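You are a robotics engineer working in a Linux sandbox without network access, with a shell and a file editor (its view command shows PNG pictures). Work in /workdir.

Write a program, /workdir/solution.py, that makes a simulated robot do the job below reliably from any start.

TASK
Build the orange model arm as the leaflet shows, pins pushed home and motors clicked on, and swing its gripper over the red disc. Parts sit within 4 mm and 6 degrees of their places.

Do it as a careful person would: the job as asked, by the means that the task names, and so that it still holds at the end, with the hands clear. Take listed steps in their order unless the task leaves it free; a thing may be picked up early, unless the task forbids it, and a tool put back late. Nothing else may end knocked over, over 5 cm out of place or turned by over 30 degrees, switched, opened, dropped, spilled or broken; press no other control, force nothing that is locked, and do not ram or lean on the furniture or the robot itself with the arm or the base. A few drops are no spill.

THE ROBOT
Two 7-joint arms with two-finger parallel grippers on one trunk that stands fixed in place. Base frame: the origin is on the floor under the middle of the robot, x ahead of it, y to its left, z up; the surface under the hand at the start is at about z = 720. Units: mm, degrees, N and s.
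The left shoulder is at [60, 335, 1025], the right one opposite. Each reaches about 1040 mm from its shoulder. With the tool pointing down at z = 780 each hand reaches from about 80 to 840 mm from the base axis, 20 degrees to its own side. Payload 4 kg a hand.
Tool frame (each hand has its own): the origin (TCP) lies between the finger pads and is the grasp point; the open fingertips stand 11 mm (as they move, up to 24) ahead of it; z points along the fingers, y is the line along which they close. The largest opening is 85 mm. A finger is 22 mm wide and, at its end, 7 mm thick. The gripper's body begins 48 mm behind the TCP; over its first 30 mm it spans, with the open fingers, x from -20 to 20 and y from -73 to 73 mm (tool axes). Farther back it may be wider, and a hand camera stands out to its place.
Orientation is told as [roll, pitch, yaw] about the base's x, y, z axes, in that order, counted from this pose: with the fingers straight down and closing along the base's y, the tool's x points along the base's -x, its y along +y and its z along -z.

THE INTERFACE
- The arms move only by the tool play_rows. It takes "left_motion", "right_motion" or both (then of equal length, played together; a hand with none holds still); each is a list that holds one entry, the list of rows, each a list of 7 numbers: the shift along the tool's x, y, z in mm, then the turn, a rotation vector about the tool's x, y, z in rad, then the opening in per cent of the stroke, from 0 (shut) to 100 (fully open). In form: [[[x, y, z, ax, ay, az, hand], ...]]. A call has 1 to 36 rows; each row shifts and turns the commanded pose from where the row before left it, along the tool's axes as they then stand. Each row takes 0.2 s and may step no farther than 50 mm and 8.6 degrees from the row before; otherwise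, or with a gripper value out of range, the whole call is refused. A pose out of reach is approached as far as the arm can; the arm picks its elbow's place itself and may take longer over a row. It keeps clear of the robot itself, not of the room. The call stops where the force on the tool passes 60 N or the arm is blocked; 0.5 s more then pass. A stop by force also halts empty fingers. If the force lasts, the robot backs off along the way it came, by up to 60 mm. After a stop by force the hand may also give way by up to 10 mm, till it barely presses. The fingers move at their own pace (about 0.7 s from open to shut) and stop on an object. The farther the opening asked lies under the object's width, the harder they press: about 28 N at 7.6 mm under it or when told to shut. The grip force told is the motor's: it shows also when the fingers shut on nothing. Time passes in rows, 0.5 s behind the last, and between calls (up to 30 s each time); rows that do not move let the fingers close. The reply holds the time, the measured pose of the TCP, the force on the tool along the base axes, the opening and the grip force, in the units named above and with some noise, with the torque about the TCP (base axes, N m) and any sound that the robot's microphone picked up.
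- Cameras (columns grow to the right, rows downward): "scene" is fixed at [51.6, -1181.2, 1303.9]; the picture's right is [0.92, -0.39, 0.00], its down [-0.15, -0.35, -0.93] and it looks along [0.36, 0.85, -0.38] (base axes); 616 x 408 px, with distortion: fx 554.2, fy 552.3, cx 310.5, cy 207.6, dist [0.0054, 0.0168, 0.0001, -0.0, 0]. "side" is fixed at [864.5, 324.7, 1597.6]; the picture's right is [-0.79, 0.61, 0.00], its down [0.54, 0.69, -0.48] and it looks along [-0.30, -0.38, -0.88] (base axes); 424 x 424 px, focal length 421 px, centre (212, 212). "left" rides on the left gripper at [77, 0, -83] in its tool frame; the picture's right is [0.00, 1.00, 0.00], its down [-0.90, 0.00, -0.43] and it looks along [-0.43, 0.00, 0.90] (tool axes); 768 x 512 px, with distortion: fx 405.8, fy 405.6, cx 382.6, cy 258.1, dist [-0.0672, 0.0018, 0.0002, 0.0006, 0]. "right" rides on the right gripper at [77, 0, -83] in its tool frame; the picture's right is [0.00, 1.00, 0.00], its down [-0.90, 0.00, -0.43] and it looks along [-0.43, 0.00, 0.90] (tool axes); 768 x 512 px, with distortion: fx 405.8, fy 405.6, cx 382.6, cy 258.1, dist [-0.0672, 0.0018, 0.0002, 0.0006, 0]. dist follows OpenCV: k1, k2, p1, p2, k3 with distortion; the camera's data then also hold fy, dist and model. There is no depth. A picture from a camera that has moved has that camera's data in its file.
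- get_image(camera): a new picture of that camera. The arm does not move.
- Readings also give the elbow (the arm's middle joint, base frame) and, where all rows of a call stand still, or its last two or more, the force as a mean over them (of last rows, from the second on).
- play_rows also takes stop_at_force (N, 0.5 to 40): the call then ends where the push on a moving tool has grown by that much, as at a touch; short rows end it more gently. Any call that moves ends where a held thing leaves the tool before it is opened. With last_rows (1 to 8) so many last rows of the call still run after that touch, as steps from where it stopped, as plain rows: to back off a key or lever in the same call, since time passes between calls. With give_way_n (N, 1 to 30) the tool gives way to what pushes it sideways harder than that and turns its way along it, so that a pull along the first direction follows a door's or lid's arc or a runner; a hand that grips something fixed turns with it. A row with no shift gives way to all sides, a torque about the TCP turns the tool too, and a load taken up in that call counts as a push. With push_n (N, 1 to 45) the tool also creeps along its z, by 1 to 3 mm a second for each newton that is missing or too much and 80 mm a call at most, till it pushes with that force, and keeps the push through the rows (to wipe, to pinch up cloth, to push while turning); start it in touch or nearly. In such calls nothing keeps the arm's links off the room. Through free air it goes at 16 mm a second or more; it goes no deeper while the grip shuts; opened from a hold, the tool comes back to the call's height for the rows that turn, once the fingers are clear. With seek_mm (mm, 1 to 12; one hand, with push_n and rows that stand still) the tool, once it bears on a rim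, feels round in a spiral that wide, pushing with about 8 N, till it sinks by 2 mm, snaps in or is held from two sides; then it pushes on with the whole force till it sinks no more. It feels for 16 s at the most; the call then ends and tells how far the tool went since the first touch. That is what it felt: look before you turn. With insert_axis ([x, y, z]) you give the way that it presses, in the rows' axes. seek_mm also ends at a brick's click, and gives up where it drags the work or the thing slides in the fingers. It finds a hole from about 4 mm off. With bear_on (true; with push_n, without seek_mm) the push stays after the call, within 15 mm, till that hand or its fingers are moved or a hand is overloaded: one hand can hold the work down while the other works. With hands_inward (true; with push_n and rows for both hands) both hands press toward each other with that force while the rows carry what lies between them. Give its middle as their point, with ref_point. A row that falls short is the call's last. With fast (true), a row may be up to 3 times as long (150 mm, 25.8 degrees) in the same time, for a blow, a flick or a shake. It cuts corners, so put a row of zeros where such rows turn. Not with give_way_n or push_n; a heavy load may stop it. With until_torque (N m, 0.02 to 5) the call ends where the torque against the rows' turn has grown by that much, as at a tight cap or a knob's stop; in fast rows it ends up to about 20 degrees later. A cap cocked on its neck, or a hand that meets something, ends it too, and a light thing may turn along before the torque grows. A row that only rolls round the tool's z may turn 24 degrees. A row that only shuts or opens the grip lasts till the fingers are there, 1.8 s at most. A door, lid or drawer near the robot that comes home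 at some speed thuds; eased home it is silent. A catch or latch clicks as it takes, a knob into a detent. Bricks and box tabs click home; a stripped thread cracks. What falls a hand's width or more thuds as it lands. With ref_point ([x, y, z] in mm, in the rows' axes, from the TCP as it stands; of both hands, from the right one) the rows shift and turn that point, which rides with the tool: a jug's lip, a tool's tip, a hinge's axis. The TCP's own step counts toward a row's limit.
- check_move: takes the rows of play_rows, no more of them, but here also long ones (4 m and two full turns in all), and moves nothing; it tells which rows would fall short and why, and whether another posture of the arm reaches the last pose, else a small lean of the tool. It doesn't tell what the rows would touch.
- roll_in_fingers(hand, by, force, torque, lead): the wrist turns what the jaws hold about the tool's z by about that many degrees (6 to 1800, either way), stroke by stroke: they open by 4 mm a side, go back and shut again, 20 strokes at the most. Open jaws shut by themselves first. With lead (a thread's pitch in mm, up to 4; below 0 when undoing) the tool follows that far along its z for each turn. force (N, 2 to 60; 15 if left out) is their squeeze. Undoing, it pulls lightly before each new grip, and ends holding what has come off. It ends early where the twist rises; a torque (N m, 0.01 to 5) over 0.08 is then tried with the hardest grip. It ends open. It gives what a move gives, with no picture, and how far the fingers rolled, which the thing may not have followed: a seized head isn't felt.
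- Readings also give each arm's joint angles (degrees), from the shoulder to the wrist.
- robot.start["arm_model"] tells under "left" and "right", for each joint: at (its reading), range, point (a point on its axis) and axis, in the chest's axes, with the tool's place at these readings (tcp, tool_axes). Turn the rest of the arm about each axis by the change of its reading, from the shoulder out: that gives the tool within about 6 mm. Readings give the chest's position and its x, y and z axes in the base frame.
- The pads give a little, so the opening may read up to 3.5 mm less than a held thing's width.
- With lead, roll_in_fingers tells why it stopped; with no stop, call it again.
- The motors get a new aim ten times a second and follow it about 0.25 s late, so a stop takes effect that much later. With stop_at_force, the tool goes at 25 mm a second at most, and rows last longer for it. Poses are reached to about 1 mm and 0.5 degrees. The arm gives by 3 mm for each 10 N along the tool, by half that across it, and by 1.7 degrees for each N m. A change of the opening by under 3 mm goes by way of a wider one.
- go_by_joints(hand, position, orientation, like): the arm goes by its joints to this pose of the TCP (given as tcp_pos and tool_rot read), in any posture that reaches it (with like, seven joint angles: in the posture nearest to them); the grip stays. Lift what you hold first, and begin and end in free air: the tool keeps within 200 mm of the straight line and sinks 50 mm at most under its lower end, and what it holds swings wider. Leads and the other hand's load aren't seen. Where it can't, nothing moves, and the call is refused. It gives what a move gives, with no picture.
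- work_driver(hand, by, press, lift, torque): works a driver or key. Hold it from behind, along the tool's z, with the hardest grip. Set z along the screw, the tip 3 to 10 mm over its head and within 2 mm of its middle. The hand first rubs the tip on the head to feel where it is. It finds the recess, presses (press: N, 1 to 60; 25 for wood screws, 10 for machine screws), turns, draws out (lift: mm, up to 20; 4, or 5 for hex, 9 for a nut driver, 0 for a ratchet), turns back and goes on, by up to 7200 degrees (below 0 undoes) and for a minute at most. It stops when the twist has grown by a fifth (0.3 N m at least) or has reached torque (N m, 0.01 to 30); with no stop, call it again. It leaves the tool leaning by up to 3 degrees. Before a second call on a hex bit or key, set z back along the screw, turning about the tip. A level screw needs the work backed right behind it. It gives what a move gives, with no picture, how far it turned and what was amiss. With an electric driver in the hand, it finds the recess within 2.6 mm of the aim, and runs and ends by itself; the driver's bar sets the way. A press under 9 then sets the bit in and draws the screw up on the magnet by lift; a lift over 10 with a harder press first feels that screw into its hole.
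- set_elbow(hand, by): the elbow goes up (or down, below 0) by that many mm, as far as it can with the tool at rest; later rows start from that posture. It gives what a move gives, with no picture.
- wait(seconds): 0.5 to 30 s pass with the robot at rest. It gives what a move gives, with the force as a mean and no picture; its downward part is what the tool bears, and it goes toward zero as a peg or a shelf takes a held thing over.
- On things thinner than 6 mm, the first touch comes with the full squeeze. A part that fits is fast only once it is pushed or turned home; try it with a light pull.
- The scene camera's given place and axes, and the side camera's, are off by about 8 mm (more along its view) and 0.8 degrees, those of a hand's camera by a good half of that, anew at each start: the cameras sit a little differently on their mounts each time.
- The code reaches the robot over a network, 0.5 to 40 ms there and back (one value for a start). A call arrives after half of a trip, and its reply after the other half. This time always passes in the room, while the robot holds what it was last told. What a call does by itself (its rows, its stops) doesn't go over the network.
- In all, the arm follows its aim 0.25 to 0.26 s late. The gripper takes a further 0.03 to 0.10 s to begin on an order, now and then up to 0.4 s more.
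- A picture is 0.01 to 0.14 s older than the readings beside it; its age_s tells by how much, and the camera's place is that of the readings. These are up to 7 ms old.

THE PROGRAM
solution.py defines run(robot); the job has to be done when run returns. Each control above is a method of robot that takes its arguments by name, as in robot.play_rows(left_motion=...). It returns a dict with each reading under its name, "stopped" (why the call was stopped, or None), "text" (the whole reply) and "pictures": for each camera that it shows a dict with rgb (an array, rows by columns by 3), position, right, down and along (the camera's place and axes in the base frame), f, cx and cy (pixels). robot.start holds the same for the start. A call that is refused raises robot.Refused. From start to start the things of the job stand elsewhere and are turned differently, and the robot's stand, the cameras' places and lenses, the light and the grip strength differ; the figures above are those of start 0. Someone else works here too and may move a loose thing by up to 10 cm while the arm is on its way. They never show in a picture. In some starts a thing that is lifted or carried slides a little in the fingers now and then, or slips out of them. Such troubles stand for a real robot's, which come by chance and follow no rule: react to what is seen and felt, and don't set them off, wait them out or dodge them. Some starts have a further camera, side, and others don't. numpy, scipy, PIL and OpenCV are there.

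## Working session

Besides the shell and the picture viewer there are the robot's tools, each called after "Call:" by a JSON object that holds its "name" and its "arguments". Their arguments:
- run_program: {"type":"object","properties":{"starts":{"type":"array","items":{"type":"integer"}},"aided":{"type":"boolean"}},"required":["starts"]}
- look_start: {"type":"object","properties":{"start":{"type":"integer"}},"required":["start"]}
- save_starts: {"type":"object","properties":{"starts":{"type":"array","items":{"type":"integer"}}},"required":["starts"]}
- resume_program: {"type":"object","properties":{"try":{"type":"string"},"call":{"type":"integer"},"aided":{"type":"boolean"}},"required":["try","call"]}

Start 0 reads:
time: 0.0
left_tcp_pos: [519.2, 161.0, 1022.0]
left_tool_rot: [0.0, 0.0, 0.0]
left_force: [-1.5, 0.0, 0.0]
left_moment: [-0.01, -0.02, 0.01]
left_grip_width: 85.1
left_gripper_force: 0.2
left_joint angles: [-3.3, 31.2, -40.1, 76.4, 19.8, 79.4, 143.7]
left_elbow: [271.8, 349.7, 1388.0]
right_tcp_pos: [497.2, -219.7, 995.0]
right_tool_rot: [0.0, -0.1, 0.0]
right_force: [0.4, -0.7, -0.3]
right_moment: [-0.01, 0.0, 0.0]
right_grip_width: 85.1
right_gripper_force: 0.0
right_joint angles: [-21.9, 33.6, -59.4, 87.5, 29.4, 75.7, 139.5]
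right_elbow: [265.7, -421.8, 1378.7]
chest position: [0.2, 0.1, 1024.9]
chest axes: [[1.0, 0.0004, 0.0], [-0.0004, 1.0, 0.0], [0.0, 0.0, 1.0]]
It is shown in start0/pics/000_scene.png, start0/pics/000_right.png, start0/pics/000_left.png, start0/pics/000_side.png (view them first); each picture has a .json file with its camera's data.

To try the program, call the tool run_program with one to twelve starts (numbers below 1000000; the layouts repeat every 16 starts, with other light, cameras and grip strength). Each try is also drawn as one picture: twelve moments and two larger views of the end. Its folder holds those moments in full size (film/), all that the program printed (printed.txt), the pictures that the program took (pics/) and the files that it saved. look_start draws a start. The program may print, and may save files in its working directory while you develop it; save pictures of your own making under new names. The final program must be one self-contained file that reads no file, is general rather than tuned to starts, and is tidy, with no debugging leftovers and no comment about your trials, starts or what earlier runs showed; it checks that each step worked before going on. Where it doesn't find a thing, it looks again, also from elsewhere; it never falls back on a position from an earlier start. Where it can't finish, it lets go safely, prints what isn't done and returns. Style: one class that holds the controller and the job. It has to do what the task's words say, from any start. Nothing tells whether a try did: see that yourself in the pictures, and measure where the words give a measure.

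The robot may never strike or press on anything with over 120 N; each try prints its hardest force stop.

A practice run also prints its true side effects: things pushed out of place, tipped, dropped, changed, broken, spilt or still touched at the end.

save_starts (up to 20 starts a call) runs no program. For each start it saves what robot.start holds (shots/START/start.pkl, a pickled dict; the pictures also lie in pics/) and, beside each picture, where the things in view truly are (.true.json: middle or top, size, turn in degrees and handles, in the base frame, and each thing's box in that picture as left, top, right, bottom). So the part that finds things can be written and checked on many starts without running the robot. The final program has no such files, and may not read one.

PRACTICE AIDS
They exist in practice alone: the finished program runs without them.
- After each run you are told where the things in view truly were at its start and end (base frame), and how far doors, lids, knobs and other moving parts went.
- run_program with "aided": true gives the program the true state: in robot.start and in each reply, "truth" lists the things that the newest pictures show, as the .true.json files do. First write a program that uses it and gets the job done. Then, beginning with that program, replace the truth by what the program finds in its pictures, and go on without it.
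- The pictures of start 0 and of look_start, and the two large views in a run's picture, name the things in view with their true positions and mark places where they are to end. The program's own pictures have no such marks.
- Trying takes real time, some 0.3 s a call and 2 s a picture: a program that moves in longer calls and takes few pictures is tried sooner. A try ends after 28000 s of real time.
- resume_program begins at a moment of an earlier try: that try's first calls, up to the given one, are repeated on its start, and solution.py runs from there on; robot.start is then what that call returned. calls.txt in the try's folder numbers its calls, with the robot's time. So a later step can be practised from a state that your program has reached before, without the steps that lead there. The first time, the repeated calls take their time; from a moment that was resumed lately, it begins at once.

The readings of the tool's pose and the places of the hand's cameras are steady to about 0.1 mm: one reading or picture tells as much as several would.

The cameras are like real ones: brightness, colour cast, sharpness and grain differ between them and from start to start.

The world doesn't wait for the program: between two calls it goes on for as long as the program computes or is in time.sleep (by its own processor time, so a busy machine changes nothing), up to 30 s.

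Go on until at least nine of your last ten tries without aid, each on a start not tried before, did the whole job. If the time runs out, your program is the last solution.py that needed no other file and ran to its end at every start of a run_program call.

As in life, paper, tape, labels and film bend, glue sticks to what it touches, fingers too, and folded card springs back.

```bash
cd /workdir; ls -laR . | head -50; nproc; free -g; python3 -c "import cv2, scipy, numpy; print(cv2.__version__, scipy.__version__, numpy.__version__)"; cat start0/pics/*.json
```

```text
.:
total 16
drwxr-xr-x  4 agent agent 4096 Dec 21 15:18 .
drwxr-xr-x 22 root  root  4096 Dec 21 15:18 ..
drwxr-xr-x  2 agent agent 4096 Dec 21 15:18 pics
drwxr-xr-x  3 agent agent 4096 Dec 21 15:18 start0

./pics:
total 8
drwxr-xr-x 2 agent agent 4096 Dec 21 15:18 .
drwxr-xr-x 4 agent agent 4096 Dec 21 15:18 ..

./start0:
total 12
drwxr-xr-x 3 agent agent 4096 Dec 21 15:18 .
drwxr-xr-x 4 agent agent 4096 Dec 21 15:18 ..
drwxr-xr-x 2 agent agent 4096 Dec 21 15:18 pics

./start0/pics:
total 1640
drwxr-xr-x 2 agent agent   4096 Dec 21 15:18 .
drwxr-xr-x 3 agent agent   4096 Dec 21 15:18 ..
-rw-r--r-- 1 agent agent    271 Jan  1  1970 000_left.json
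-rw-r--r-- 1 agent agent 465590 Jan  1  1970 000_left.png
-rw-r--r-- 1 agent agent    270 Jan  1  1970 000_right.json
-rw-r--r-- 1 agent agent 482432 Jan  1  1970 000_right.png
-rw-r--r-- 1 agent agent    272 Jan  1  1970 000_scene.json
-rw-r--r-- 1 agent agent 382544 Jan  1  1970 000_scene.png
-rw-r--r-- 1 agent agent    194 Jan  1  1970 000_side.json
-rw-r--r-- 1 agent agent 316825 Jan  1  1970 000_side.png
2
               total        used        free      shared  buff/cache   available
Mem:               3           0           3           0           0           3
Swap:              0           0           0
4.12.0 1.16.1 2.3.5
{"position": [441.6, 161.1, 1104.2], "right": [-0.0001, 1.0, -0.0012], "down": [0.903, 0.0006, 0.4296], "along": [0.4296, -0.0009, -0.903], "f": 405.8, "cx": 382.6, "cy": 258.1, "fy": 405.6, "dist": [-0.0672, 0.0018, 0.0002, 0.0006, 0], "model": "radial", "age_s": 0.037}{"position": [420.3, -220.0, 1078.2], "right": [0.0005, 1.0, 0.0], "down": [0.9025, -0.0005, 0.4308], "along": [0.4308, -0.0002, -0.9025], "f": 405.8, "cx": 382.6, "cy": 258.1, "fy": 405.6, "dist": [-0.0672, 0.0018, 0.0002, 0.0006, 0], "model": "radial", "age_s": 0.018}{"position": [51.6, -1181.2, 1303.9], "right": [0.9207, -0.3903, 0.0], "down": [-0.1465, -0.3455, -0.9269], "along": [0.3618, 0.8534, -0.3752], "f": 554.2, "cx": 310.5, "cy": 207.6, "fy": 552.3, "dist": [0.0054, 0.0168, 0.0001, -0.0, 0], "model": "radial", "age_s": 0.128}{"position": [864.5, 324.7, 1597.6], "right": [-0.7908, 0.6121, 0.0], "down": [0.5362, 0.6928, -0.4822], "along": [-0.2951, -0.3813, -0.8761], "f": 421.0, "cx": 212.0, "cy": 212.0, "age_s": 0.1}
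```

View /workdir/start0/pics/000_scene.png

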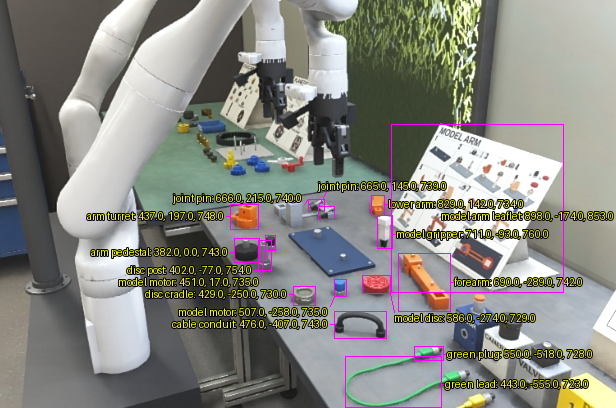

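View /workdir/start0/pics/000_right.png

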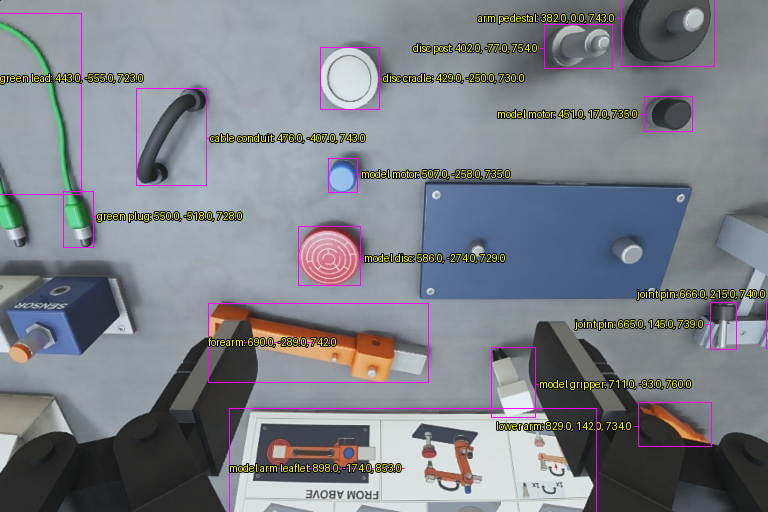

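View /workdir/start0/pics/000_left.png

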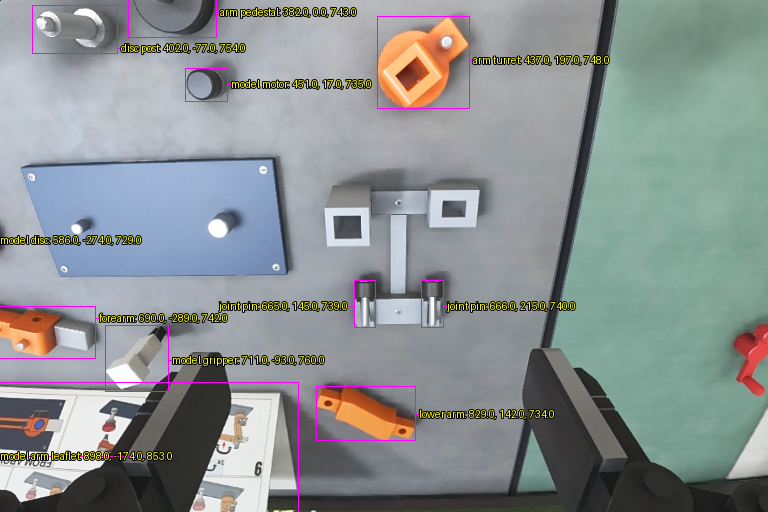

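View /workdir/start0/pics/000_side.png

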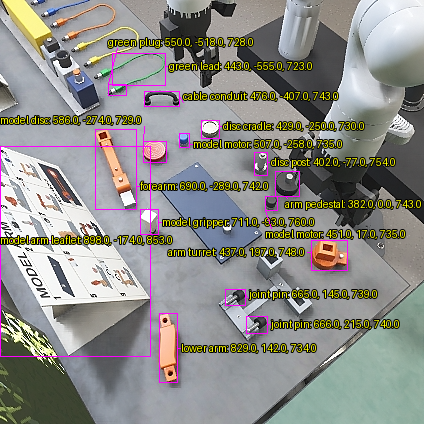

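Call:
{"name": "save_starts", "arguments": {"starts": [0,1,2,3,4,5,6,7,8,9,10,11,12,13,14,15]}}

```text
shots/0: start.pkl, pics/000_scene.true.json, pics/000_right.true.json, pics/000_left.true.json, pics/000_side.true.json
shots/1: start.pkl, pics/000_scene.true.json, pics/000_right.true.json, pics/000_left.true.json, pics/000_side.true.json
shots/2: start.pkl, pics/000_scene.true.json, pics/000_right.true.json, pics/000_left.true.json, pics/000_side.true.json
shots/3: start.pkl, pics/000_scene.true.json, pics/000_right.true.json, pics/000_left.true.json, pics/000_side.true.json
shots/4: start.pkl, pics/000_scene.true.json, pics/000_right.true.json, pics/000_left.true.json, pics/000_side.true.json
shots/5: start.pkl, pics/000_scene.true.json, pics/000_right.true.json, pics/000_left.true.json, pics/000_side.true.json
shots/6: start.pkl, pics/000_scene.true.json, pics/000_right.true.json, pics/000_left.true.json, pics/000_side.true.json
shots/7: start.pkl, pics/000_scene.true.json, pics/000_right.true.json, pics/000_left.true.json, pics/000_side.true.json
shots/8: start.pkl, pics/000_scene.true.json, pics/000_right.true.json, pics/000_left.true.json, pics/000_side.true.json
shots/9: start.pkl, pics/000_scene.true.json, pics/000_right.true.json, pics/000_left.true.json, pics/000_side.true.json
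shots/10: start.pkl, pics/000_scene.true.json, pics/000_right.true.json, pics/000_left.true.json, pics/000_side.true.json
shots/11: start.pkl, pics/000_scene.true.json, pics/000_right.true.json, pics/000_left.true.json, pics/000_side.true.json
shots/12: start.pkl, pics/000_scene.true.json, pics/000_right.true.json, pics/000_left.true.json, pics/000_side.true.json
shots/13: start.pkl, pics/000_scene.true.json, pics/000_right.true.json, pics/000_left.true.json, pics/000_side.true.json
shots/14: start.pkl, pics/000_scene.true.json, pics/000_right.true.json, pics/000_left.true.json, pics/000_side.true.json
shots/15: start.pkl, pics/000_scene.true.json, pics/000_right.true.json, pics/000_left.true.json, pics/000_side.true.json
```

```bash
cd /workdir; ls shots/0 shots/0/pics; cat shots/0/pics/000_scene.true.json; echo; python3 -c "
import pickle
d=pickle.load(open('shots/0/start.pkl','rb'))
for k,v in d.items():
    if k=='pictures':
        for c,p in v.items(): print(c,{a:(b if a!='rgb' else b.shape) for a,b in p.items()})
    else: print(k,repr(v))
"
```

```text
shots/0:
pics
start.pkl

shots/0/pics:
000_left.json
000_left.png
000_left.true.json
000_right.json
000_right.png
000_right.true.json
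000_scene.json
000_scene.png
000_scene.true.json
000_side.json
000_side.png
000_side.true.json
{"time_s": 0.0, "things": [{"name": "disc post", "centre": [402.0, -77.0, 754.0], "size": [30.0, 30.0, 69.0], "yaw": -27.0, "tilt": 0, "foot_top_z": [720.0, 789.0], "box": [258, 240, 271, 270]}, {"name": "disc cradle", "centre": [429.0, -250.0, 730.0], "size": [46.0, 46.0, 20.0], "yaw": 20.0, "tilt": 0, "foot_top_z": [720.0, 739.0], "box": [293, 286, 315, 305]}, {"name": "model disc", "centre": [586.0, -274.0, 729.0], "size": [58.0, 58.0, 19.0], "yaw": -32.0, "tilt": 0, "foot_top_z": [720.0, 739.0], "box": [362, 275, 390, 293]}, {"name": "arm pedestal", "centre": [382.0, 0.0, 743.0], "size": [58.0, 58.0, 46.0], "yaw": -17.0, "tilt": 0, "foot_top_z": [720.0, 766.0], "box": [234, 238, 259, 262]}, {"name": "arm turret", "centre": [437.0, 197.0, 748.0], "size": [75.0, 58.0, 56.0], "yaw": -50.0, "tilt": 0, "foot_top_z": [720.0, 776.0], "box": [230, 204, 258, 229]}, {"name": "lower arm", "centre": [829.0, 142.0, 734.0], "size": [46.0, 28.0, 127.0], "yaw": 159.0, "tilt": 90, "foot_top_z": [720.0, 748.0], "box": [371, 195, 384, 215]}, {"name": "joint pin", "centre": [666.0, 215.0, 740.0], "size": [22.0, 22.0, 48.0], "yaw": -90.0, "tilt": 115, "foot_top_z": [720.0, 760.0], "box": [308, 199, 324, 211]}, {"name": "forearm", "centre": [690.0, -289.0, 742.0], "size": [230.0, 32.0, 45.0], "yaw": -104.0, "tilt": 0, "foot_top_z": [720.0, 765.0], "box": [398, 253, 450, 311]}, {"name": "joint pin", "centre": [665.0, 145.0, 739.0], "size": [22.0, 22.0, 48.0], "yaw": -90.0, "tilt": 114, "foot_top_z": [720.0, 759.0], "box": [318, 206, 334, 219]}, {"name": "model gripper", "centre": [711.0, -93.0, 760.0], "size": [28.0, 26.0, 80.0], "yaw": 111.0, "tilt": 0, "foot_top_z": [720.0, 800.0], "box": [377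, 215, 392, 248]}, {"name": "cable conduit", "centre": [476.0, -407.0, 743.0], "size": [96.0, 18.0, 46.0], "yaw": -37.0, "tilt": 0, "foot_top_z": [720.0, 766.0], "box": [334, 311, 386, 338]}, {"name": "model motor", "centre": [451.0, 17.0, 735.0], "size": [24.0, 24.0, 30.0], "yaw": 142.0, "tilt": 0, "foot_top_z": [720.0, 750.0], "box": [265, 235, 275, 250]}, {"name": "model motor", "centre": [507.0, -258.0, 735.0], "size": [24.0, 24.0, 30.0], "yaw": -147.0, "tilt": 0, "foot_top_z": [720.0, 750.0], "box": [334, 279, 346, 296]}, {"name": "green plug", "centre": [550.0, -518.0, 728.0], "size": [16.0, 16.0, 56.0], "yaw": -90.0, "tilt": 90, "foot_top_z": [720.0, 736.0], "box": [414, 346, 443, 360]}, {"name": "green lead", "centre": [443.0, -555.0, 723.0], "corners": [[390.0, -524.0, 722.0], [388.0, -581.0, 722.0], [524.0, -592.0, 728.0], [524.0, -518.0, 728.0]], "top_z": 728.0, "box": [345, 356, 441, 407]}, {"name": "model arm leaflet", "centre": [898.0, -174.0, 853.0], "size": [420.0, 193.0, 265.0], "yaw": -90.0, "tilt": 0, "foot_top_z": [720.0, 985.0], "box": [391, 124, 563, 292]}]}
stopped None
text 'time: 0.0\nleft_tcp_pos: [519.2, 161.0, 1022.0]\nleft_tool_rot: [0.0, 0.0, 0.0]\nleft_force: [-1.5, 0.0, 0.0]\nleft_moment: [-0.01, -0.02, 0.01]\nleft_grip_width: 85.1\nleft_gripper_force: 0.2\nleft_joint angles: [-3.3, 31.2, -40.1, 76.4, 19.8, 79.4, 143.7]\nleft_elbow: [271.8, 349.7, 1388.0]\nright_tcp_pos: [497.2, -219.7, 995.0]\nright_tool_rot: [0.0, -0.1, 0.0]\nright_force: [0.4, -0.7, -0.3]\nright_moment: [-0.01, 0.0, 0.0]\nright_grip_width: 85.1\nright_gripper_force: 0.0\nright_joint angles: [-21.9, 33.6, -59.4, 87.5, 29.4, 75.7, 139.5]\nright_elbow: [265.7, -421.8, 1378.7]\nchest position: [0.2, 0.1, 1024.9]\nchest axes: [[1.0, 0.0004, 0.0], [-0.0004, 1.0, 0.0], [0.0, 0.0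, 1.0]]'
time 0.0
left_tcp_pos [519.2, 161.0, 1022.0]
left_tool_rot [0.0, 0.0, 0.0]
left_force [-1.5, 0.0, 0.0]
left_moment [-0.01, -0.02, 0.01]
left_grip_width 85.1
left_gripper_force 0.2
left_joint angles [-3.3, 31.2, -40.1, 76.4, 19.8, 79.4, 143.7]
left_elbow [271.8, 349.7, 1388.0]
right_tcp_pos [497.2, -219.7, 995.0]
right_tool_rot [0.0, -0.1, 0.0]
right_force [0.4, -0.7, -0.3]
right_moment [-0.01, 0.0, 0.0]
right_grip_width 85.1
right_gripper_force 0.0
right_joint angles [-21.9, 33.6, -59.4, 87.5, 29.4, 75.7, 139.5]
right_elbow [265.7, -421.8, 1378.7]
chest position [0.2, 0.1, 1024.9]
chest axes [[1.0, 0.0004, 0.0], [-0.0004, 1.0, 0.0], [0.0, 0.0, 1.0]]
scene {'position': array([   51.6, -1181.2,  1303.9]), 'right': array([ 0.9207, -0.3903,  0.    ]), 'down': array([-0.1465, -0.3455, -0.9269]), 'along': array([ 0.3618,  0.8534, -0.3752]), 'f': 554.2, 'cx': 310.5, 'cy': 207.6, 'fy': 552.3, 'dist': array([ 0.0054,  0.0168,  0.0001, -0.    ,  0.    ]), 'model': 'radial', 'age_s': 0.128, 'rgb': (408, 616, 3)}
right {'position': array([ 420.3, -220. , 1078.2]), 'right': array([5.e-04, 1.e+00, 0.e+00]), 'down': array([ 9.025e-01, -5.000e-04,  4.308e-01]), 'along': array([ 4.308e-01, -2.000e-04, -9.025e-01]), 'f': 405.8, 'cx': 382.6, 'cy': 258.1, 'fy': 405.6, 'dist': array([-0.0672,  0.0018,  0.0002,  0.0006,  0.    ]), 'model': 'radial', 'age_s': 0.018, 'rgb': (512, 768, 3)}
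left {'position': array([ 441.6,  161.1, 1104.2]), 'right': array([-1.0e-04,  1.0e+00, -1.2e-03]), 'down': array([9.030e-01, 6.000e-04, 4.296e-01]), 'along': array([ 4.296e-01, -9.000e-04, -9.030e-01]), 'f': 405.8, 'cx': 382.6, 'cy': 258.1, 'fy': 405.6, 'dist': array([-0.0672,  0.0018,  0.0002,  0.0006,  0.    ]), 'model': 'radial', 'age_s': 0.037, 'rgb': (512, 768, 3)}
side {'position': array([ 864.5,  324.7, 1597.6]), 'right': array([-0.7908,  0.6121,  0.    ]), 'down': array([ 0.5362,  0.6928, -0.4822]), 'along': array([-0.2951, -0.3813, -0.8761]), 'f': 421.0, 'cx': 212.0, 'cy': 212.0, 'age_s': 0.1, 'rgb': (424, 424, 3)}
arm_model {'left': {'at': [-3.25, 31.16, -40.1, 76.39, 19.82, 79.43, 143.67], 'range': [[-175.0, 175.0], [-126.0, 126.0], [-175.0, 175.0], [2.0, 145.0], [-175.0, 175.0], [-117.0, 117.0], [-175.0, 175.0]], 'point': [[60.0, 330.0, -128.4], [59.7, 335.4, 0.0], [168.0, 347.9, 180.0], [273.5, 349.0, 362.2], [435.4, 222.6, 326.1], [519.2, 160.8, 306.7], [519.1, 160.7, 139.2]], 'axis': [[0.0, 0.0, -1.0], [-0.0568, 0.9984, 0.0], [0.5166, 0.0294, 0.8557], [0.5069, 0.7949, -0.3333], [0.7922, -0.5821, -0.1833], [0.5921, 0.8059, -0.0001], [0.0, -0.0001, -1.0]], 'slides': [False, False, False, False, False, False, False], 'tcp': [519.1, 160.7, -2.8], 'tool_axes': [[-1.0, -0.0004, 0.0], [-0.0004, 1.0, -0.0001], [0.0, -0.0001, -1.0]]}, 'right': {'at': [-21.93, 33.57, -59.36, 87.48, 29.4, 75.74, 139.47], 'range': [[-175.0, 175.0], [-126.0, 126.0], [-175.0, 175.0], [2.0, 145.0], [-175.0, 175.0], [-117.0, 117.0], [-175.0, 175.0]], 'point': [[60.0, -330.0, -128.4], [58.0, -335.0, 0.0], [163.5, -384.3, 175.3], [268.4, -423.1, 353.6], [419.0, -287.1, 305.6], [497.0, -220.2, 279.7], [497.1, -220.0, 112.2]], 'axis': [[0.0, 0.0, 1.0], [0.3735, 0.9276, 0.0], [-0.5129, 0.2065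, -0.8333], [-0.4747, 0.7406, 0.4757], [-0.7371, -0.6298, 0.2449], [-0.6497, 0.7602, -0.0003], [-0.0012, -0.0006, 1.0]], 'slides': [False, False, False, False, False, False, False], 'tcp': [497.2, -219.9, -29.8], 'tool_axes': [[-1.0, 0.0003, -0.0012], [0.0003, 1.0, 0.0006], [0.0012, 0.0006, -1.0]]}}
```

```bash
cd /workdir; mkdir -p dev v; python3 -c "
from PIL import Image
for cam,cols,name in (('scene',3,'a'),('side',4,'b')):
  ims=[Image.open(f'shots/{i}/pics/000_{cam}.png') for i in range(16)]
  w,h=ims[0].size
  n=12 if cam=='scene' else 16
  rows=(n+cols-1)//cols
  M=Image.new('RGB',(w*cols,h*rows))
  for i in range(n): M.paste(ims[i],((i%cols)*w,(i//cols)*h))
  M.save(f'v/{name}.png')
"
python3 - <<'E'
import json,glob
for i in range(16):
    T={}
    for c in ('scene','side','left','right'):
        for t in json.load(open(f'/workdir/shots/{i}/pics/000_{c}.true.json'))['things']:
            T[(t['name'],tuple(t['centre']))]=t
    print('---',i)
    print('; '.join(f"{t['name']} {[int(x) for x in t['centre']]} {t.get('yaw')} {t.get('tilt')}" for k,t in sorted(T.items())))
E
```

```text
--- 0
arm pedestal [382, 0, 743] -17.0 0; arm turret [437, 197, 748] -50.0 0; cable conduit [476, -407, 743] -37.0 0; disc cradle [429, -250, 730] 20.0 0; disc post [402, -77, 754] -27.0 0; forearm [690, -289, 742] -104.0 0; green lead [443, -555, 723] None None; green plug [550, -518, 728] -90.0 90; joint pin [665, 145, 739] -90.0 114; joint pin [666, 215, 740] -90.0 115; lower arm [829, 142, 734] 159.0 90; model arm leaflet [898, -174, 853] -90.0 0; model disc [586, -274, 729] -32.0 0; model gripper [711, -93, 760] 111.0 0; model motor [451, 17, 735] 142.0 0; model motor [507, -258, 735] -147.0 0
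--- 1
arm pedestal [488, -2, 743] 36.0 0; arm turret [799, -30, 748] 16.0 0; cable conduit [527, -182, 743] -161.0 0; disc cradle [620, -450, 730] 62.0 0; disc post [700, -406, 754] 8.0 0; forearm [828, -333, 742] -93.0 0; joint pin [765, 95, 739] -90.0 114; joint pin [766, 165, 740] -90.0 115; lower arm [862, 136, 734] 21.0 90; model disc [740, -310, 729] -52.0 0; model gripper [742, 221, 760] -154.0 0; model motor [529, 129, 735] -153.0 0; model motor [606, 109, 735] -100.0 0
--- 2
arm pedestal [469, 30, 743] 79.0 0; arm turret [469, 150, 748] -31.0 0; cable conduit [409, -149, 743] 179.0 0; disc cradle [389, -407, 730] 103.0 0; disc post [469, -101, 754] 162.0 0; forearm [692, -451, 742] 6.0 0; joint pin [665, 45, 739] -90.0 114; joint pin [666, 115, 740] -90.0 115; lower arm [624, 188, 734] 70.0 90; model disc [501, -508, 729] -94.0 0; model gripper [383, 122, 760] -4.0 0; model motor [424, -40, 735] 94.0 0; model motor [603, 128, 735] 15.0 0; planet gear [556, 560, 736] -90.0 0
--- 3
arm pedestal [392, 157, 743] 0.0 0; arm turret [414, 352, 748] -6.0 0; cable conduit [595, -338, 743] -35.0 0; disc cradle [567, -177, 730] -33.0 0; disc post [584, -266, 754] -67.0 0; forearm [683, 60, 742] 98.0 0; green lead [443, -455, 723] None None; green plug [550, -492, 728] -90.0 90; green plug [550, -418, 728] -90.0 90; joint pin [665, 245, 739] -90.0 114; joint pin [665, 315, 740] -90.0 115; lower arm [470, 75, 734] -177.0 90; model disc [471, -104, 729] -122.0 0; model gripper [500, 165, 760] -60.0 0; model motor [478, -180, 735] -168.0 0; model motor [481, 241, 735] 46.0 0
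--- 4
arm pedestal [389, 211, 743] -95.0 0; arm turret [488, 151, 748] -12.0 0; cable conduit [403, -62, 743] 49.0 0; disc cradle [463, -346, 730] -86.0 0; disc post [707, -39, 754] -15.0 0; forearm [692, -195, 742] -117.0 0; green plug [550, -518, 728] -90.0 90; joint pin [665, 145, 739] -90.0 114; joint pin [666, 215, 740] -90.0 115; lower arm [490, -34, 734] 3.0 90; model arm leaflet [901, -20, 853] -90.0 0; model disc [425, -214, 729] 166.0 0; model gripper [712, 52, 760] -11.0 0; model motor [427, 27, 735] 79.0 0; model motor [556, -231, 735] -30.0 0
--- 5
arm pedestal [516, 114, 743] 54.0 0; arm turret [495, -8, 748] 11.0 0; cable conduit [597, -281, 743] 79.0 0; disc cradle [756, -154, 730] 8.0 0; disc post [513, -90, 754] 50.0 0; forearm [679, -335, 742] 76.0 0; joint pin [715, 145, 739] -90.0 114; joint pin [716, 215, 740] -90.0 115; lower arm [774, -9, 734] -142.0 90; model disc [488, -312, 729] 111.0 0; model gripper [492, 189, 760] -21.0 0; model motor [490, -244, 735] 163.0 0; model motor [510, 298, 735] 20.0 0
--- 6
arm pedestal [756, 61, 743] -60.0 0; arm turret [497, 230, 748] 98.0 0; cable conduit [650, -356, 743] 62.0 0; disc cradle [452, -190, 730] -41.0 0; disc post [428, -20, 754] -83.0 0; forearm [749, -187, 742] -79.0 0; joint pin [715, 195, 739] -90.0 114; joint pin [715, 265, 740] -90.0 115; lower arm [497, 48, 734] -109.0 90; model disc [531, -346, 729] -24.0 0; model gripper [558, 333, 760] 33.0 0; model motor [454, -87, 735] -78.0 0; model motor [454, 17, 735] -2.0 0
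--- 7
arm pedestal [416, 77, 743] 103.0 0; arm turret [455, 291, 748] -177.0 0; cable conduit [414, -81, 743] 1.0 0; disc cradle [604, -377, 730] 47.0 0; disc post [636, -260, 754] -152.0 0; forearm [724, -230, 742] -104.0 0; joint pin [665, 145, 739] -90.0 114; joint pin [666, 215, 740] -90.0 115; lower arm [765, 213, 734] 44.0 90; model arm leaflet [892, -104, 853] -88.0 0; model disc [501, -332, 729] 95.0 0; model gripper [552, 306, 760] 151.0 0; model motor [685, 38, 735] 1.0 0; model motor [729, 31, 735] -92.0 0
--- 8
arm pedestal [451, 125, 743] -88.0 0; arm turret [407, 224, 748] 96.0 0; cable conduit [737, -257, 743] 124.0 0; disc cradle [391, -331, 730] 61.0 0; disc post [415, -146, 754] -152.0 0; forearm [671, -302, 742] -90.0 0; green lead [443, -605, 723] None None; green plug [550, -642, 728] -90.0 90; green plug [550, -568, 728] -90.0 90; joint pin [665, 95, 739] -90.0 114; joint pin [666, 165, 740] -90.0 115; lower arm [389, -1, 734] 85.0 90; model disc [415, -456, 729] 101.0 0; model gripper [542, -273, 760] -91.0 0; model motor [378, -77, 735] -178.0 0; model motor [695, -147, 735] 41.0 0
--- 9
arm pedestal [455, 204, 743] 32.0 0; arm turret [395, 306, 748] 8.0 0; cable conduit [422, -213, 743] 175.0 0; disc cradle [766, -380, 730] 58.0 0; disc post [668, -337, 754] -128.0 0; forearm [683, -132, 742] -109.0 0; joint pin [665, 145, 739] -90.0 114; joint pin [666, 215, 740] -90.0 115; lower arm [692, 41, 735] 76.0 92; model arm leaflet [902, -98, 853] -96.0 0; model disc [494, -297, 729] -124.0 0; model gripper [688, 279, 760] 76.0 0; model motor [465, 84, 735] -121.0 0; model motor [474, -50, 735] -150.0 0; planet gear [556, 660, 736] -90.0 0; planet gear [646, 660, 736] -68.0 0
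--- 10
arm pedestal [433, 106, 743] 86.0 0; arm turret [714, 188, 748] -167.0 0; cable conduit [411, -206, 743] 128.0 0; disc cradle [504, -540, 730] -30.0 0; disc post [692, -42, 754] -68.0 0; forearm [681, -325, 742] 70.0 0; joint pin [665, 45, 739] -90.0 114; joint pin [666, 115, 740] -90.0 115; lower arm [398, -29, 734] -36.0 90; model disc [502, -433, 729] 33.0 0; model gripper [737, -111, 760] -165.0 0; model motor [397, -442, 735] 137.0 0; model motor [494, -194, 735] 84.0 0
--- 11
arm pedestal [726, 282, 743] 9.0 0; arm turret [523, 299, 748] 32.0 0; cable conduit [527, 166, 743] 57.0 0; disc cradle [549, -309, 730] -165.0 0; disc post [487, -400, 754] -11.0 0; forearm [785, -273, 742] -79.0 0; green plug [600, -518, 728] -90.0 90; joint pin [715, 145, 739] -90.0 114; joint pin [716, 215, 740] -90.0 115; lower arm [526, 19, 734] 13.0 90; model disc [669, -291, 729] 116.0 0; model gripper [455, 54, 760] -47.0 0; model motor [437, 228, 735] -150.0 0; model motor [512, -208, 735] 101.0 0
--- 12
arm pedestal [501, -36, 743] -64.0 0; arm turret [464, 247, 748] -163.0 0; cable conduit [454, 95, 743] -130.0 0; disc cradle [555, -343, 730] 65.0 0; disc post [761, -360, 754] 30.0 0; forearm [750, -158, 742] -125.0 0; joint pin [715, 145, 739] -90.0 114; joint pin [716, 215, 740] -90.0 115; lower arm [800, 34, 734] -11.0 90; model disc [674, -424, 729] -32.0 0; model gripper [583, 310, 760] 156.0 0; model motor [429, -81, 735] -12.0 0; model motor [508, -167, 735] 93.0 0
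--- 13
arm pedestal [458, 261, 743] -126.0 0; arm turret [848, 237, 748] 139.0 0; cable conduit [607, 84, 743] -175.0 0; disc cradle [518, -332, 730] 136.0 0; disc post [436, 29, 754] -60.0 0; forearm [721, -257, 742] -92.0 0; joint pin [715, 145, 739] -90.0 114; joint pin [716, 215, 740] -90.0 115; lower arm [600, 188, 738] 110.0 90; model disc [418, -378, 729] 123.0 0; model gripper [476, -49, 760] -97.0 0; model motor [551, -227, 735] -29.0 0; model motor [741, -82, 735] -142.0 0
--- 14
arm pedestal [443, 84, 743] 163.0 0; arm turret [470, 279, 748] 85.0 0; cable conduit [486, -41, 743] -179.0 0; disc cradle [625, -386, 730] -179.0 0; disc post [619, -202, 754] 72.0 0; forearm [777, -249, 742] 63.0 0; green lead [493, -505, 723] None None; green plug [600, -542, 728] -90.0 90; green plug [600, -468, 728] -90.0 90; joint pin [715, 195, 739] -90.0 114; joint pin [716, 265, 740] -90.0 115; lower arm [838, 311, 734] -98.0 90; model disc [549, -302, 729] -117.0 0; model gripper [742, -5, 760] -7.0 0; model motor [451, -280, 735] 109.0 0; model motor [518, 185, 735] -22.0 0
--- 15
arm pedestal [811, 191, 743] -167.0 0; arm turret [474, 138, 748] -73.0 0; cable conduit [420, -275, 743] 46.0 0; disc cradle [633, -427, 730] 105.0 0; disc post [502, -312, 754] 161.0 0; forearm [705, -263, 742] -74.0 0; green plug [550, -568, 728] -90.0 90; joint pin [665, 95, 739] -90.0 114; joint pin [666, 165, 740] -90.0 115; lower arm [572, 11, 745] 127.0 73; model disc [502, -383, 729] -110.0 0; model gripper [461, -61, 760] -89.0 0; model motor [442, 246, 735] 56.0 0; model motor [688, -23, 735] -2.0 0
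```

View /workdir/v/b.png

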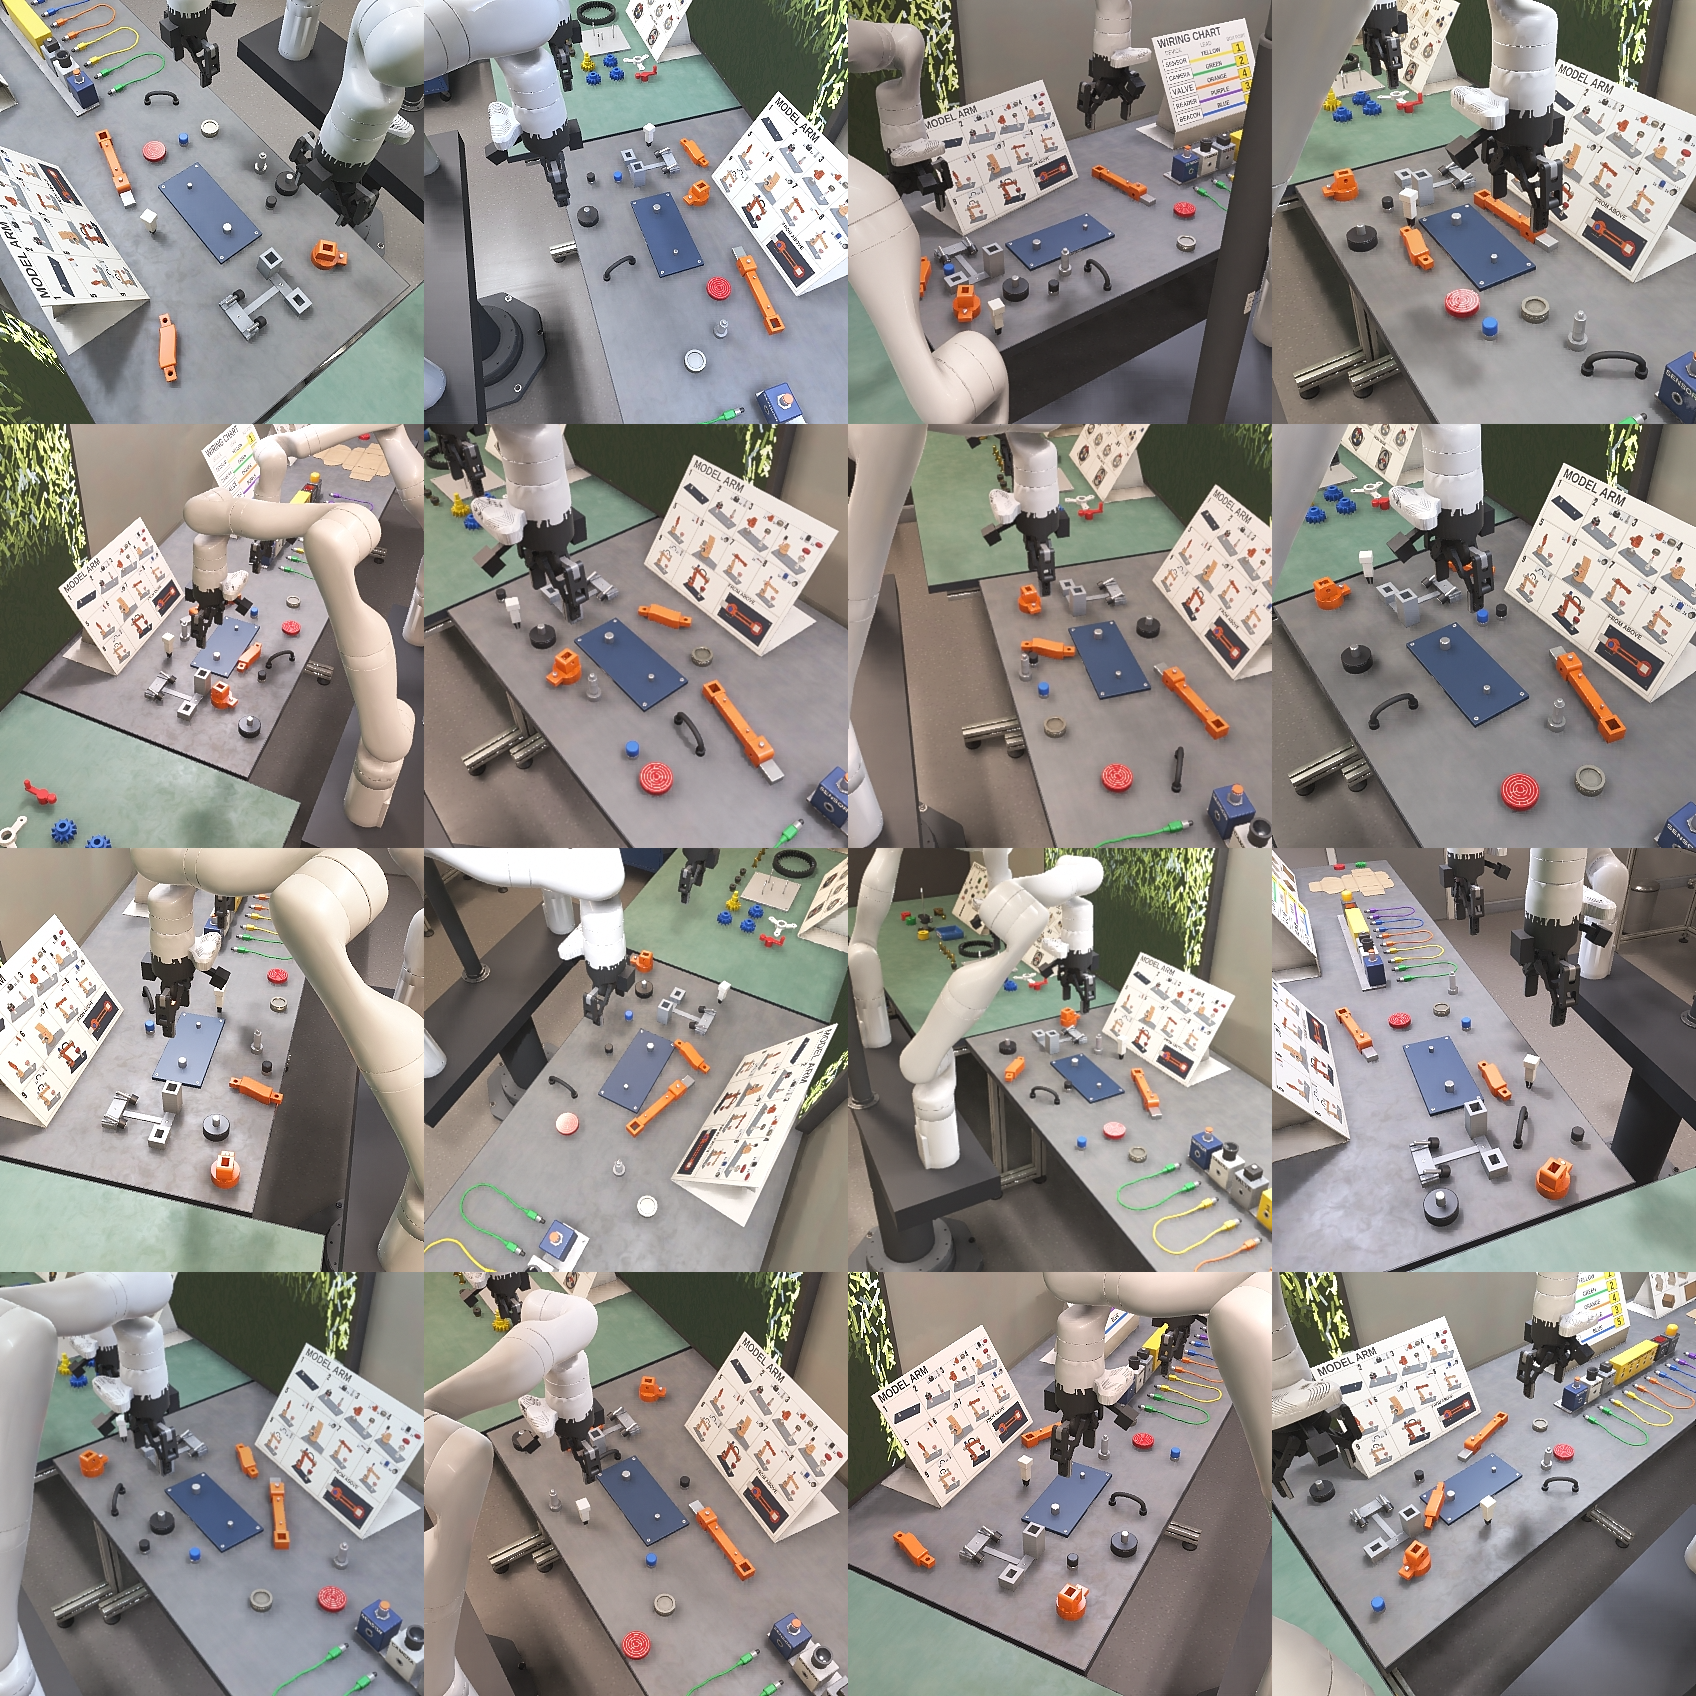

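```bash
cd /workdir; cat > dev/lib0.py <<'E'
import numpy as np, pickle, time, os
from scipy.spatial.transform import Rotation as Rot
R0=np.diag([-1.,1.,-1.])
def rpy(r,p,y): return Rot.from_euler('xyz',[r,p,y],degrees=True).as_matrix()@R0
class Dev:
    def __init__(s,robot):
        s.r=robot; s.last=robot.start; s.n=0
        s.p={h:np.array(robot.start[h+'_tcp_pos'],float) for h in('left','right')}
        s.R={h:rpy(*robot.start[h+'_tool_rot']) for h in('left','right')}
        s.g={h:100. for h in('left','right')}
    def sync(s,h):
        s.p[h]=np.array(s.last[h+'_tcp_pos'],float); s.R[h]=rpy(*s.last[h+'_tool_rot'])
    def rows(s,h,p,R,g,step=40,ang=8):
        p0,R0_=s.p[h],s.R[h]
        rv=Rot.from_matrix(R0_.T@R).as_rotvec()
        n=int(max(1,np.ceil(np.linalg.norm(p-p0)/step),np.ceil(np.degrees(np.linalg.norm(rv))/ang)))
        out=[]
        for i in range(n):
            Ri=R0_@Rot.from_rotvec(rv*i/n).as_matrix()
            out.append([float(x) for x in list(Ri.T@(p-p0)/n)+list(rv/n)+[g]])
        return out
    def move(s,h,p=None,R=None,g=None,step=40,ang=8,hold=0,**kw):
        p=s.p[h] if p is None else np.array(p,float); R=s.R[h] if R is None else R
        g=s.g[h] if g is None else g
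        rows=s.rows(h,p,R,g,step,ang)+[[0,0,0,0,0,0,g]]*hold
        for i in range(0,len(rows),36):
            s.last=s.r.play_rows(**{h+'_motion':[rows[i:i+36]]},**kw)
            if s.last['stopped']: break
        s.p[h],s.R[h],s.g[h]=p,R,g
        if s.last['stopped']: s.sync(h)
        L=s.last
        print('move',h,np.round(p,1),'->',L[h+'_tcp_pos'],L[h+'_tool_rot'],'F',L[h+'_force'],'M',L[h+'_moment'],'w',L[h+'_grip_width'],L[h+'_gripper_force'],'t',L['time'],L['stopped'],list(L.get('pictures',{})))
        return L
    def pic(s,cam,name=None):
        L=s.r.get_image(camera=cam)
        pickle.dump(L,open(f'{name or "p%03d"%s.n}.pkl','wb')); s.n+=1
        return L
    def look(s,h,target,dist,R,name=None):
        along=R@np.array([-0.43,0,0.903]); c=np.array(target,float)-along*dist
        s.move(h,c-R@np.array([77,0,-83.]),R)
        return s.pic(h,name)
E
cat dev/lib0.py > solution.py; cat >> solution.py <<'E'
def run(robot):
    d=Dev(robot)
    print(os.getcwd(), os.listdir('.'), [a for a in dir(robot) if not a.startswith('_')])
    L=d.move('right',[560,-174,1020],rpy(0,-35,0))
    print(L['text'])
    d.look('right',[880,-174,860],330,rpy(0,-35,0))
    for z,x in ((925,915),(850,875),(790,840)):
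        for y in (-40,-130,-220,-310):
            d.look('right',[x,y,z],175,rpy(0,-35,0))
E
```

```text
(no output)
```

Call:
{"name": "run_program", "arguments": {"starts": [0]}}

```text
start 0: the program ran to its end; ended at 26 s after 27 calls; force stops 0; side effects: none; picture: runs/002_start0/film.png
truly, at the start (base frame, mm): disc post middle [402.0, -77.0, 754.0], turned -27.0 degrees; disc cradle middle [429.0, -250.0, 730.0], turned 20.0 degrees; model disc middle [586.0, -274.0, 729.0], turned -32.0 degrees; arm pedestal middle [382.0, 0.0, 743.0], turned -17.0 degrees; arm turret middle [437.0, 197.0, 748.0], turned -50.0 degrees; lower arm middle [829.0, 142.0, 734.0], turned 159.0 degrees; joint pin middle [666.0, 215.0, 740.0], turned -90.0 degrees; forearm middle [690.0, -289.0, 742.0], turned -104.0 degrees; joint pin middle [665.0, 145.0, 739.0], turned -90.0 degrees; model gripper middle [711.0, -93.0, 760.0], turned 111.0 degrees; cable conduit middle [476.0, -407.0, 743.0], turned -37.0 degrees; model motor middle [451.0, 17.0, 735.0], turned 142.0 degrees; model motor middle [507.0, -258.0, 735.0], turned -147.0 degrees; green plug middle [550.0, -518.0, 728.0], turned -90.0 degrees; green lead middle [443.0, -555.0, 723.0]; model arm leaflet middle [898.0, -174.0, 853.0], turned -90.0 degrees
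truly, at the end (base frame, mm): disc post middle [402.0, -77.0, 754.0], turned -27.0 degrees; disc cradle middle [429.0, -250.0, 730.0], turned 20.0 degrees; model disc middle [586.0, -274.0, 729.0], turned -32.0 degrees; arm pedestal middle [382.0, 0.0, 743.0], turned -17.0 degrees; arm turret middle [437.0, 197.0, 748.0], turned -50.0 degrees; lower arm middle [829.0, 142.0, 734.0], turned 159.0 degrees; joint pin middle [666.0, 215.0, 740.0], turned -90.0 degrees; forearm middle [690.0, -289.0, 742.0], turned -104.0 degrees; joint pin middle [665.0, 145.0, 739.0], turned -90.0 degrees; model gripper middle [711.0, -93.0, 760.0], turned 111.0 degrees; cable conduit middle [476.0, -407.0, 743.0], turned -37.0 degrees; model motor middle [451.0, 17.0, 735.0], turned 142.0 degrees; model motor middle [507.0, -258.0, 735.0], turned -147.0 degrees; model arm leaflet middle [898.0, -174.0, 853.0], turned -90.0 degrees; green plug middle [550.0, -518.0, 728.0], turned -90.0 degrees; green plug middle [550.0, -592.0, 728.0], turned -90.0 degrees
, 0.0]
left_grip_width: 85.1
left_gripper_force: 0.1
left_joint angles: [-3.3, 31.2, -40.1, 76.4, 19.8, 79.4, 143.7]
left_elbow: [271.8, 349.7, 1388.0]
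right_tcp_pos: [560.7, -174.0, 1019.4]
right_tool_rot: [-0.1, -34.9, 0.0]
right_force: [-0.2, -0.1, 0.2]
right_moment: [-0.02, -0.02, -0.03]
right_grip_width: 85.1
right_gripper_force: 0.1
right_joint angles: [-13.5, 19.2, -50.5, 107.5, 54.3, 40.6, 111.8]
right_elbow: [187.4, -368.3, 1423.4]
right joints allow a turn about the tool's z of: [360.0, -70.0]
chest position: [0.2, 0.2, 1024.9]
chest axes: [[1.0, 0.0, 0.0], [0.0, 1.0, -0.0001], [0.0, 0.0001, 1.0]]
move right [ 703.5 -174.   998.9] -> [704.0, -175.2, 999.7] [-0.1, -34.9, 0.0] F [0.6, 0.0, -0.1] M [-0.01, -0.02, -0.02] w 85.1 0.0 t 3.4 None []
move right [873.4 -40.  987.5] -> [872.3, -38.1, 988.1] [-0.1, -35.0, 0.0] F [0.4, -0.2, 0.9] M [0.01, 0.02, 0.04] w 85.1 0.0 t 5.8 None []
move right [ 873.4 -130.   987.5] -> [872.4, -129.5, 987.9] [0.0, -35.0, 0.0] F [-0.5, -0.6, -0.2] M [0.04, -0.02, -0.04] w 85.1 0.0 t 7.8 None []
move right [ 873.4 -220.   987.5] -> [872.2, -220.8, 987.4] [-0.1, -35.0, 0.0] F [0.7, -0.3, 0.0] M [0.01, -0.01, 0.01] w 85.1 0.1 t 9.8 None []
move right [ 873.4 -310.   987.5] -> [873.8, -309.3, 988.1] [-0.1, -35.0, 0.0] F [-0.3, 0.7, -0.4] M [0.01, 0.01, 0.03] w 85.1 0.1 t 11.7 None []
move right [833.4 -40.  912.5] -> [833.5, -42.2, 910.5] [-0.1, -35.0, 0.0] F [-0.1, 0.2, 0.2] M [0.0, -0.02, -0.01] w 85.1 0.0 t 14.7 None []
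move right [ 833.4 -130.   912.5] -> [832.7, -128.7, 911.9] [-0.1, -34.9, 0.0] F [0.6, 0.4, 0.1] M [0.0, -0.01, 0.02] w 85.1 0.0 t 16.6 None []
move right [ 833.4 -220.   912.5] -> [833.5, -219.9, 911.1] [-0.1, -35.0, 0.0] F [-0.1, -0.1, 1.0] M [-0.01, 0.03, 0.0] w 85.1 0.1 t 18.0 None []
move right [ 833.4 -310.   912.5] -> [832.6, -308.7, 911.3] [0.0, -35.0, 0.0] F [0.3, -0.7, -0.2] M [-0.01, 0.0, 0.0] w 85.1 0.1 t 19.4 None []
move right [798.4 -40.  852.5] -> [801.5, -40.7, 853.0] [-0.1, -35.0, 0.0] F [0.2, 0.8, -0.7] M [-0.03, 0.05, -0.01] w 85.1 0.1 t 22.1 None []
move right [ 798.4 -130.   852.5] -> [798.3, -131.6, 852.9] [0.1, -35.0, 0.1] F [-0.5, 0.9, -0.6] M [-0.04, -0.03, -0.03] w 85.1 0.2 t 23.3 None []
move right [ 798.4 -220.   852.5] -> [798.2, -220.0, 852.4] [0.1, -35.0, 0.1] F [1.1, -0.1, 0.7] M [-0.05, -0.03, -0.02] w 85.1 0.0 t 24.5 None []
move right [ 798.4 -310.   852.5] -> [798.7, -308.7, 851.9] [0.1, -34.9, 0.0] F [-0.5, 0.4, -0.2] M [-0.01, 0.0, -0.05] w 85.1 0.0 t 25.8 None []
```

```bash
cd /workdir; ls -R runs/002_start0 | head -80; head -3 runs/002_start0/printed.txt; cat runs/002_start0/calls.txt | head
```

```text
runs/002_start0:
calls.txt
film
film.png
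p000.pkl
p001.pkl
p002.pkl
p003.pkl
p004.pkl
p005.pkl
p006.pkl
p007.pkl
p008.pkl
p009.pkl
p010.pkl
p011.pkl
p012.pkl
pics
printed.txt
solution.py

runs/002_start0/film:
00_0s.png
01_0s.png
02_6s.png
03_6s.png
04_12s.png
05_12s.png
06_18s.png
07_18s.png
08_23s.png
09_23s.png
10_26s.png
11_26s.png

runs/002_start0/pics:
000_left.json
000_left.png
000_right.json
000_right.png
000_scene.json
000_scene.png
000_side.json
000_side.png
003_right.json
003_right.png
006_right.json
006_right.png
008_right.json
008_right.png
010_right.json
010_right.png
013_right.json
013_right.png
015_right.json
015_right.png
017_right.json
017_right.png
020_right.json
020_right.png
022_right.json
022_right.png
024_right.json
024_right.png
027_right.json
027_right.png
029_right.json
029_right.png
031_right.json
031_right.png
/workdir/runs/002_start0 ['.link', 'solution.py', 'printed.txt', 'pics'] ['Refused', 'start']
move right [ 560. -174. 1020.] -> [560.7, -174.0, 1019.4] [-0.1, -34.9, 0.0] F [-0.2, -0.1, 0.2] M [-0.02, -0.02, -0.03] w 85.1 0.1 t 1.9 None []
time: 1.9
1 1.9 s play_rows
2 3.4 s play_rows
3 3.4 s get_image
4 5.8 s play_rows
5 5.8 s get_image
6 7.8 s play_rows
7 7.8 s get_image
8 9.8 s play_rows
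9 9.8 s get_image
10 11.7 s play_rows
```

```bash
cd /workdir; cat > dev/mont.py <<'E'
import sys
from PIL import Image
# usage: mont.py out cols scale rot files...
out,cols,sc,rot=sys.argv[1],int(sys.argv[2]),float(sys.argv[3]),int(sys.argv[4])
ims=[Image.open(f).convert('RGB').rotate(rot,expand=True) for f in sys.argv[5:]]
ims=[i.resize((int(i.width*sc),int(i.height*sc)),Image.LANCZOS) for i in ims]
w=max(i.width for i in ims);h=max(i.height for i in ims)
M=Image.new('RGB',(w*cols,h*((len(ims)+cols-1)//cols)))
for k,i in enumerate(ims): M.paste(i,((k%cols)*w,(k//cols)*h))
M.save(out)
E
P=runs/002_start0/pics; python3 dev/mont.py v/a.png 1 2 180 $P/003_right.png; python3 dev/mont.py v/b.png 2 1.2 180 $P/0{06,08,10,13}_right.png;  python3 dev/mont.py v/c.png 2 1.2 180 $P/0{15,17,20,22}_right.png;  python3 dev/mont.py v/d.png 2 1.2 180 $P/0{24,27,29,31}_right.png
```

```text
(no output)
```

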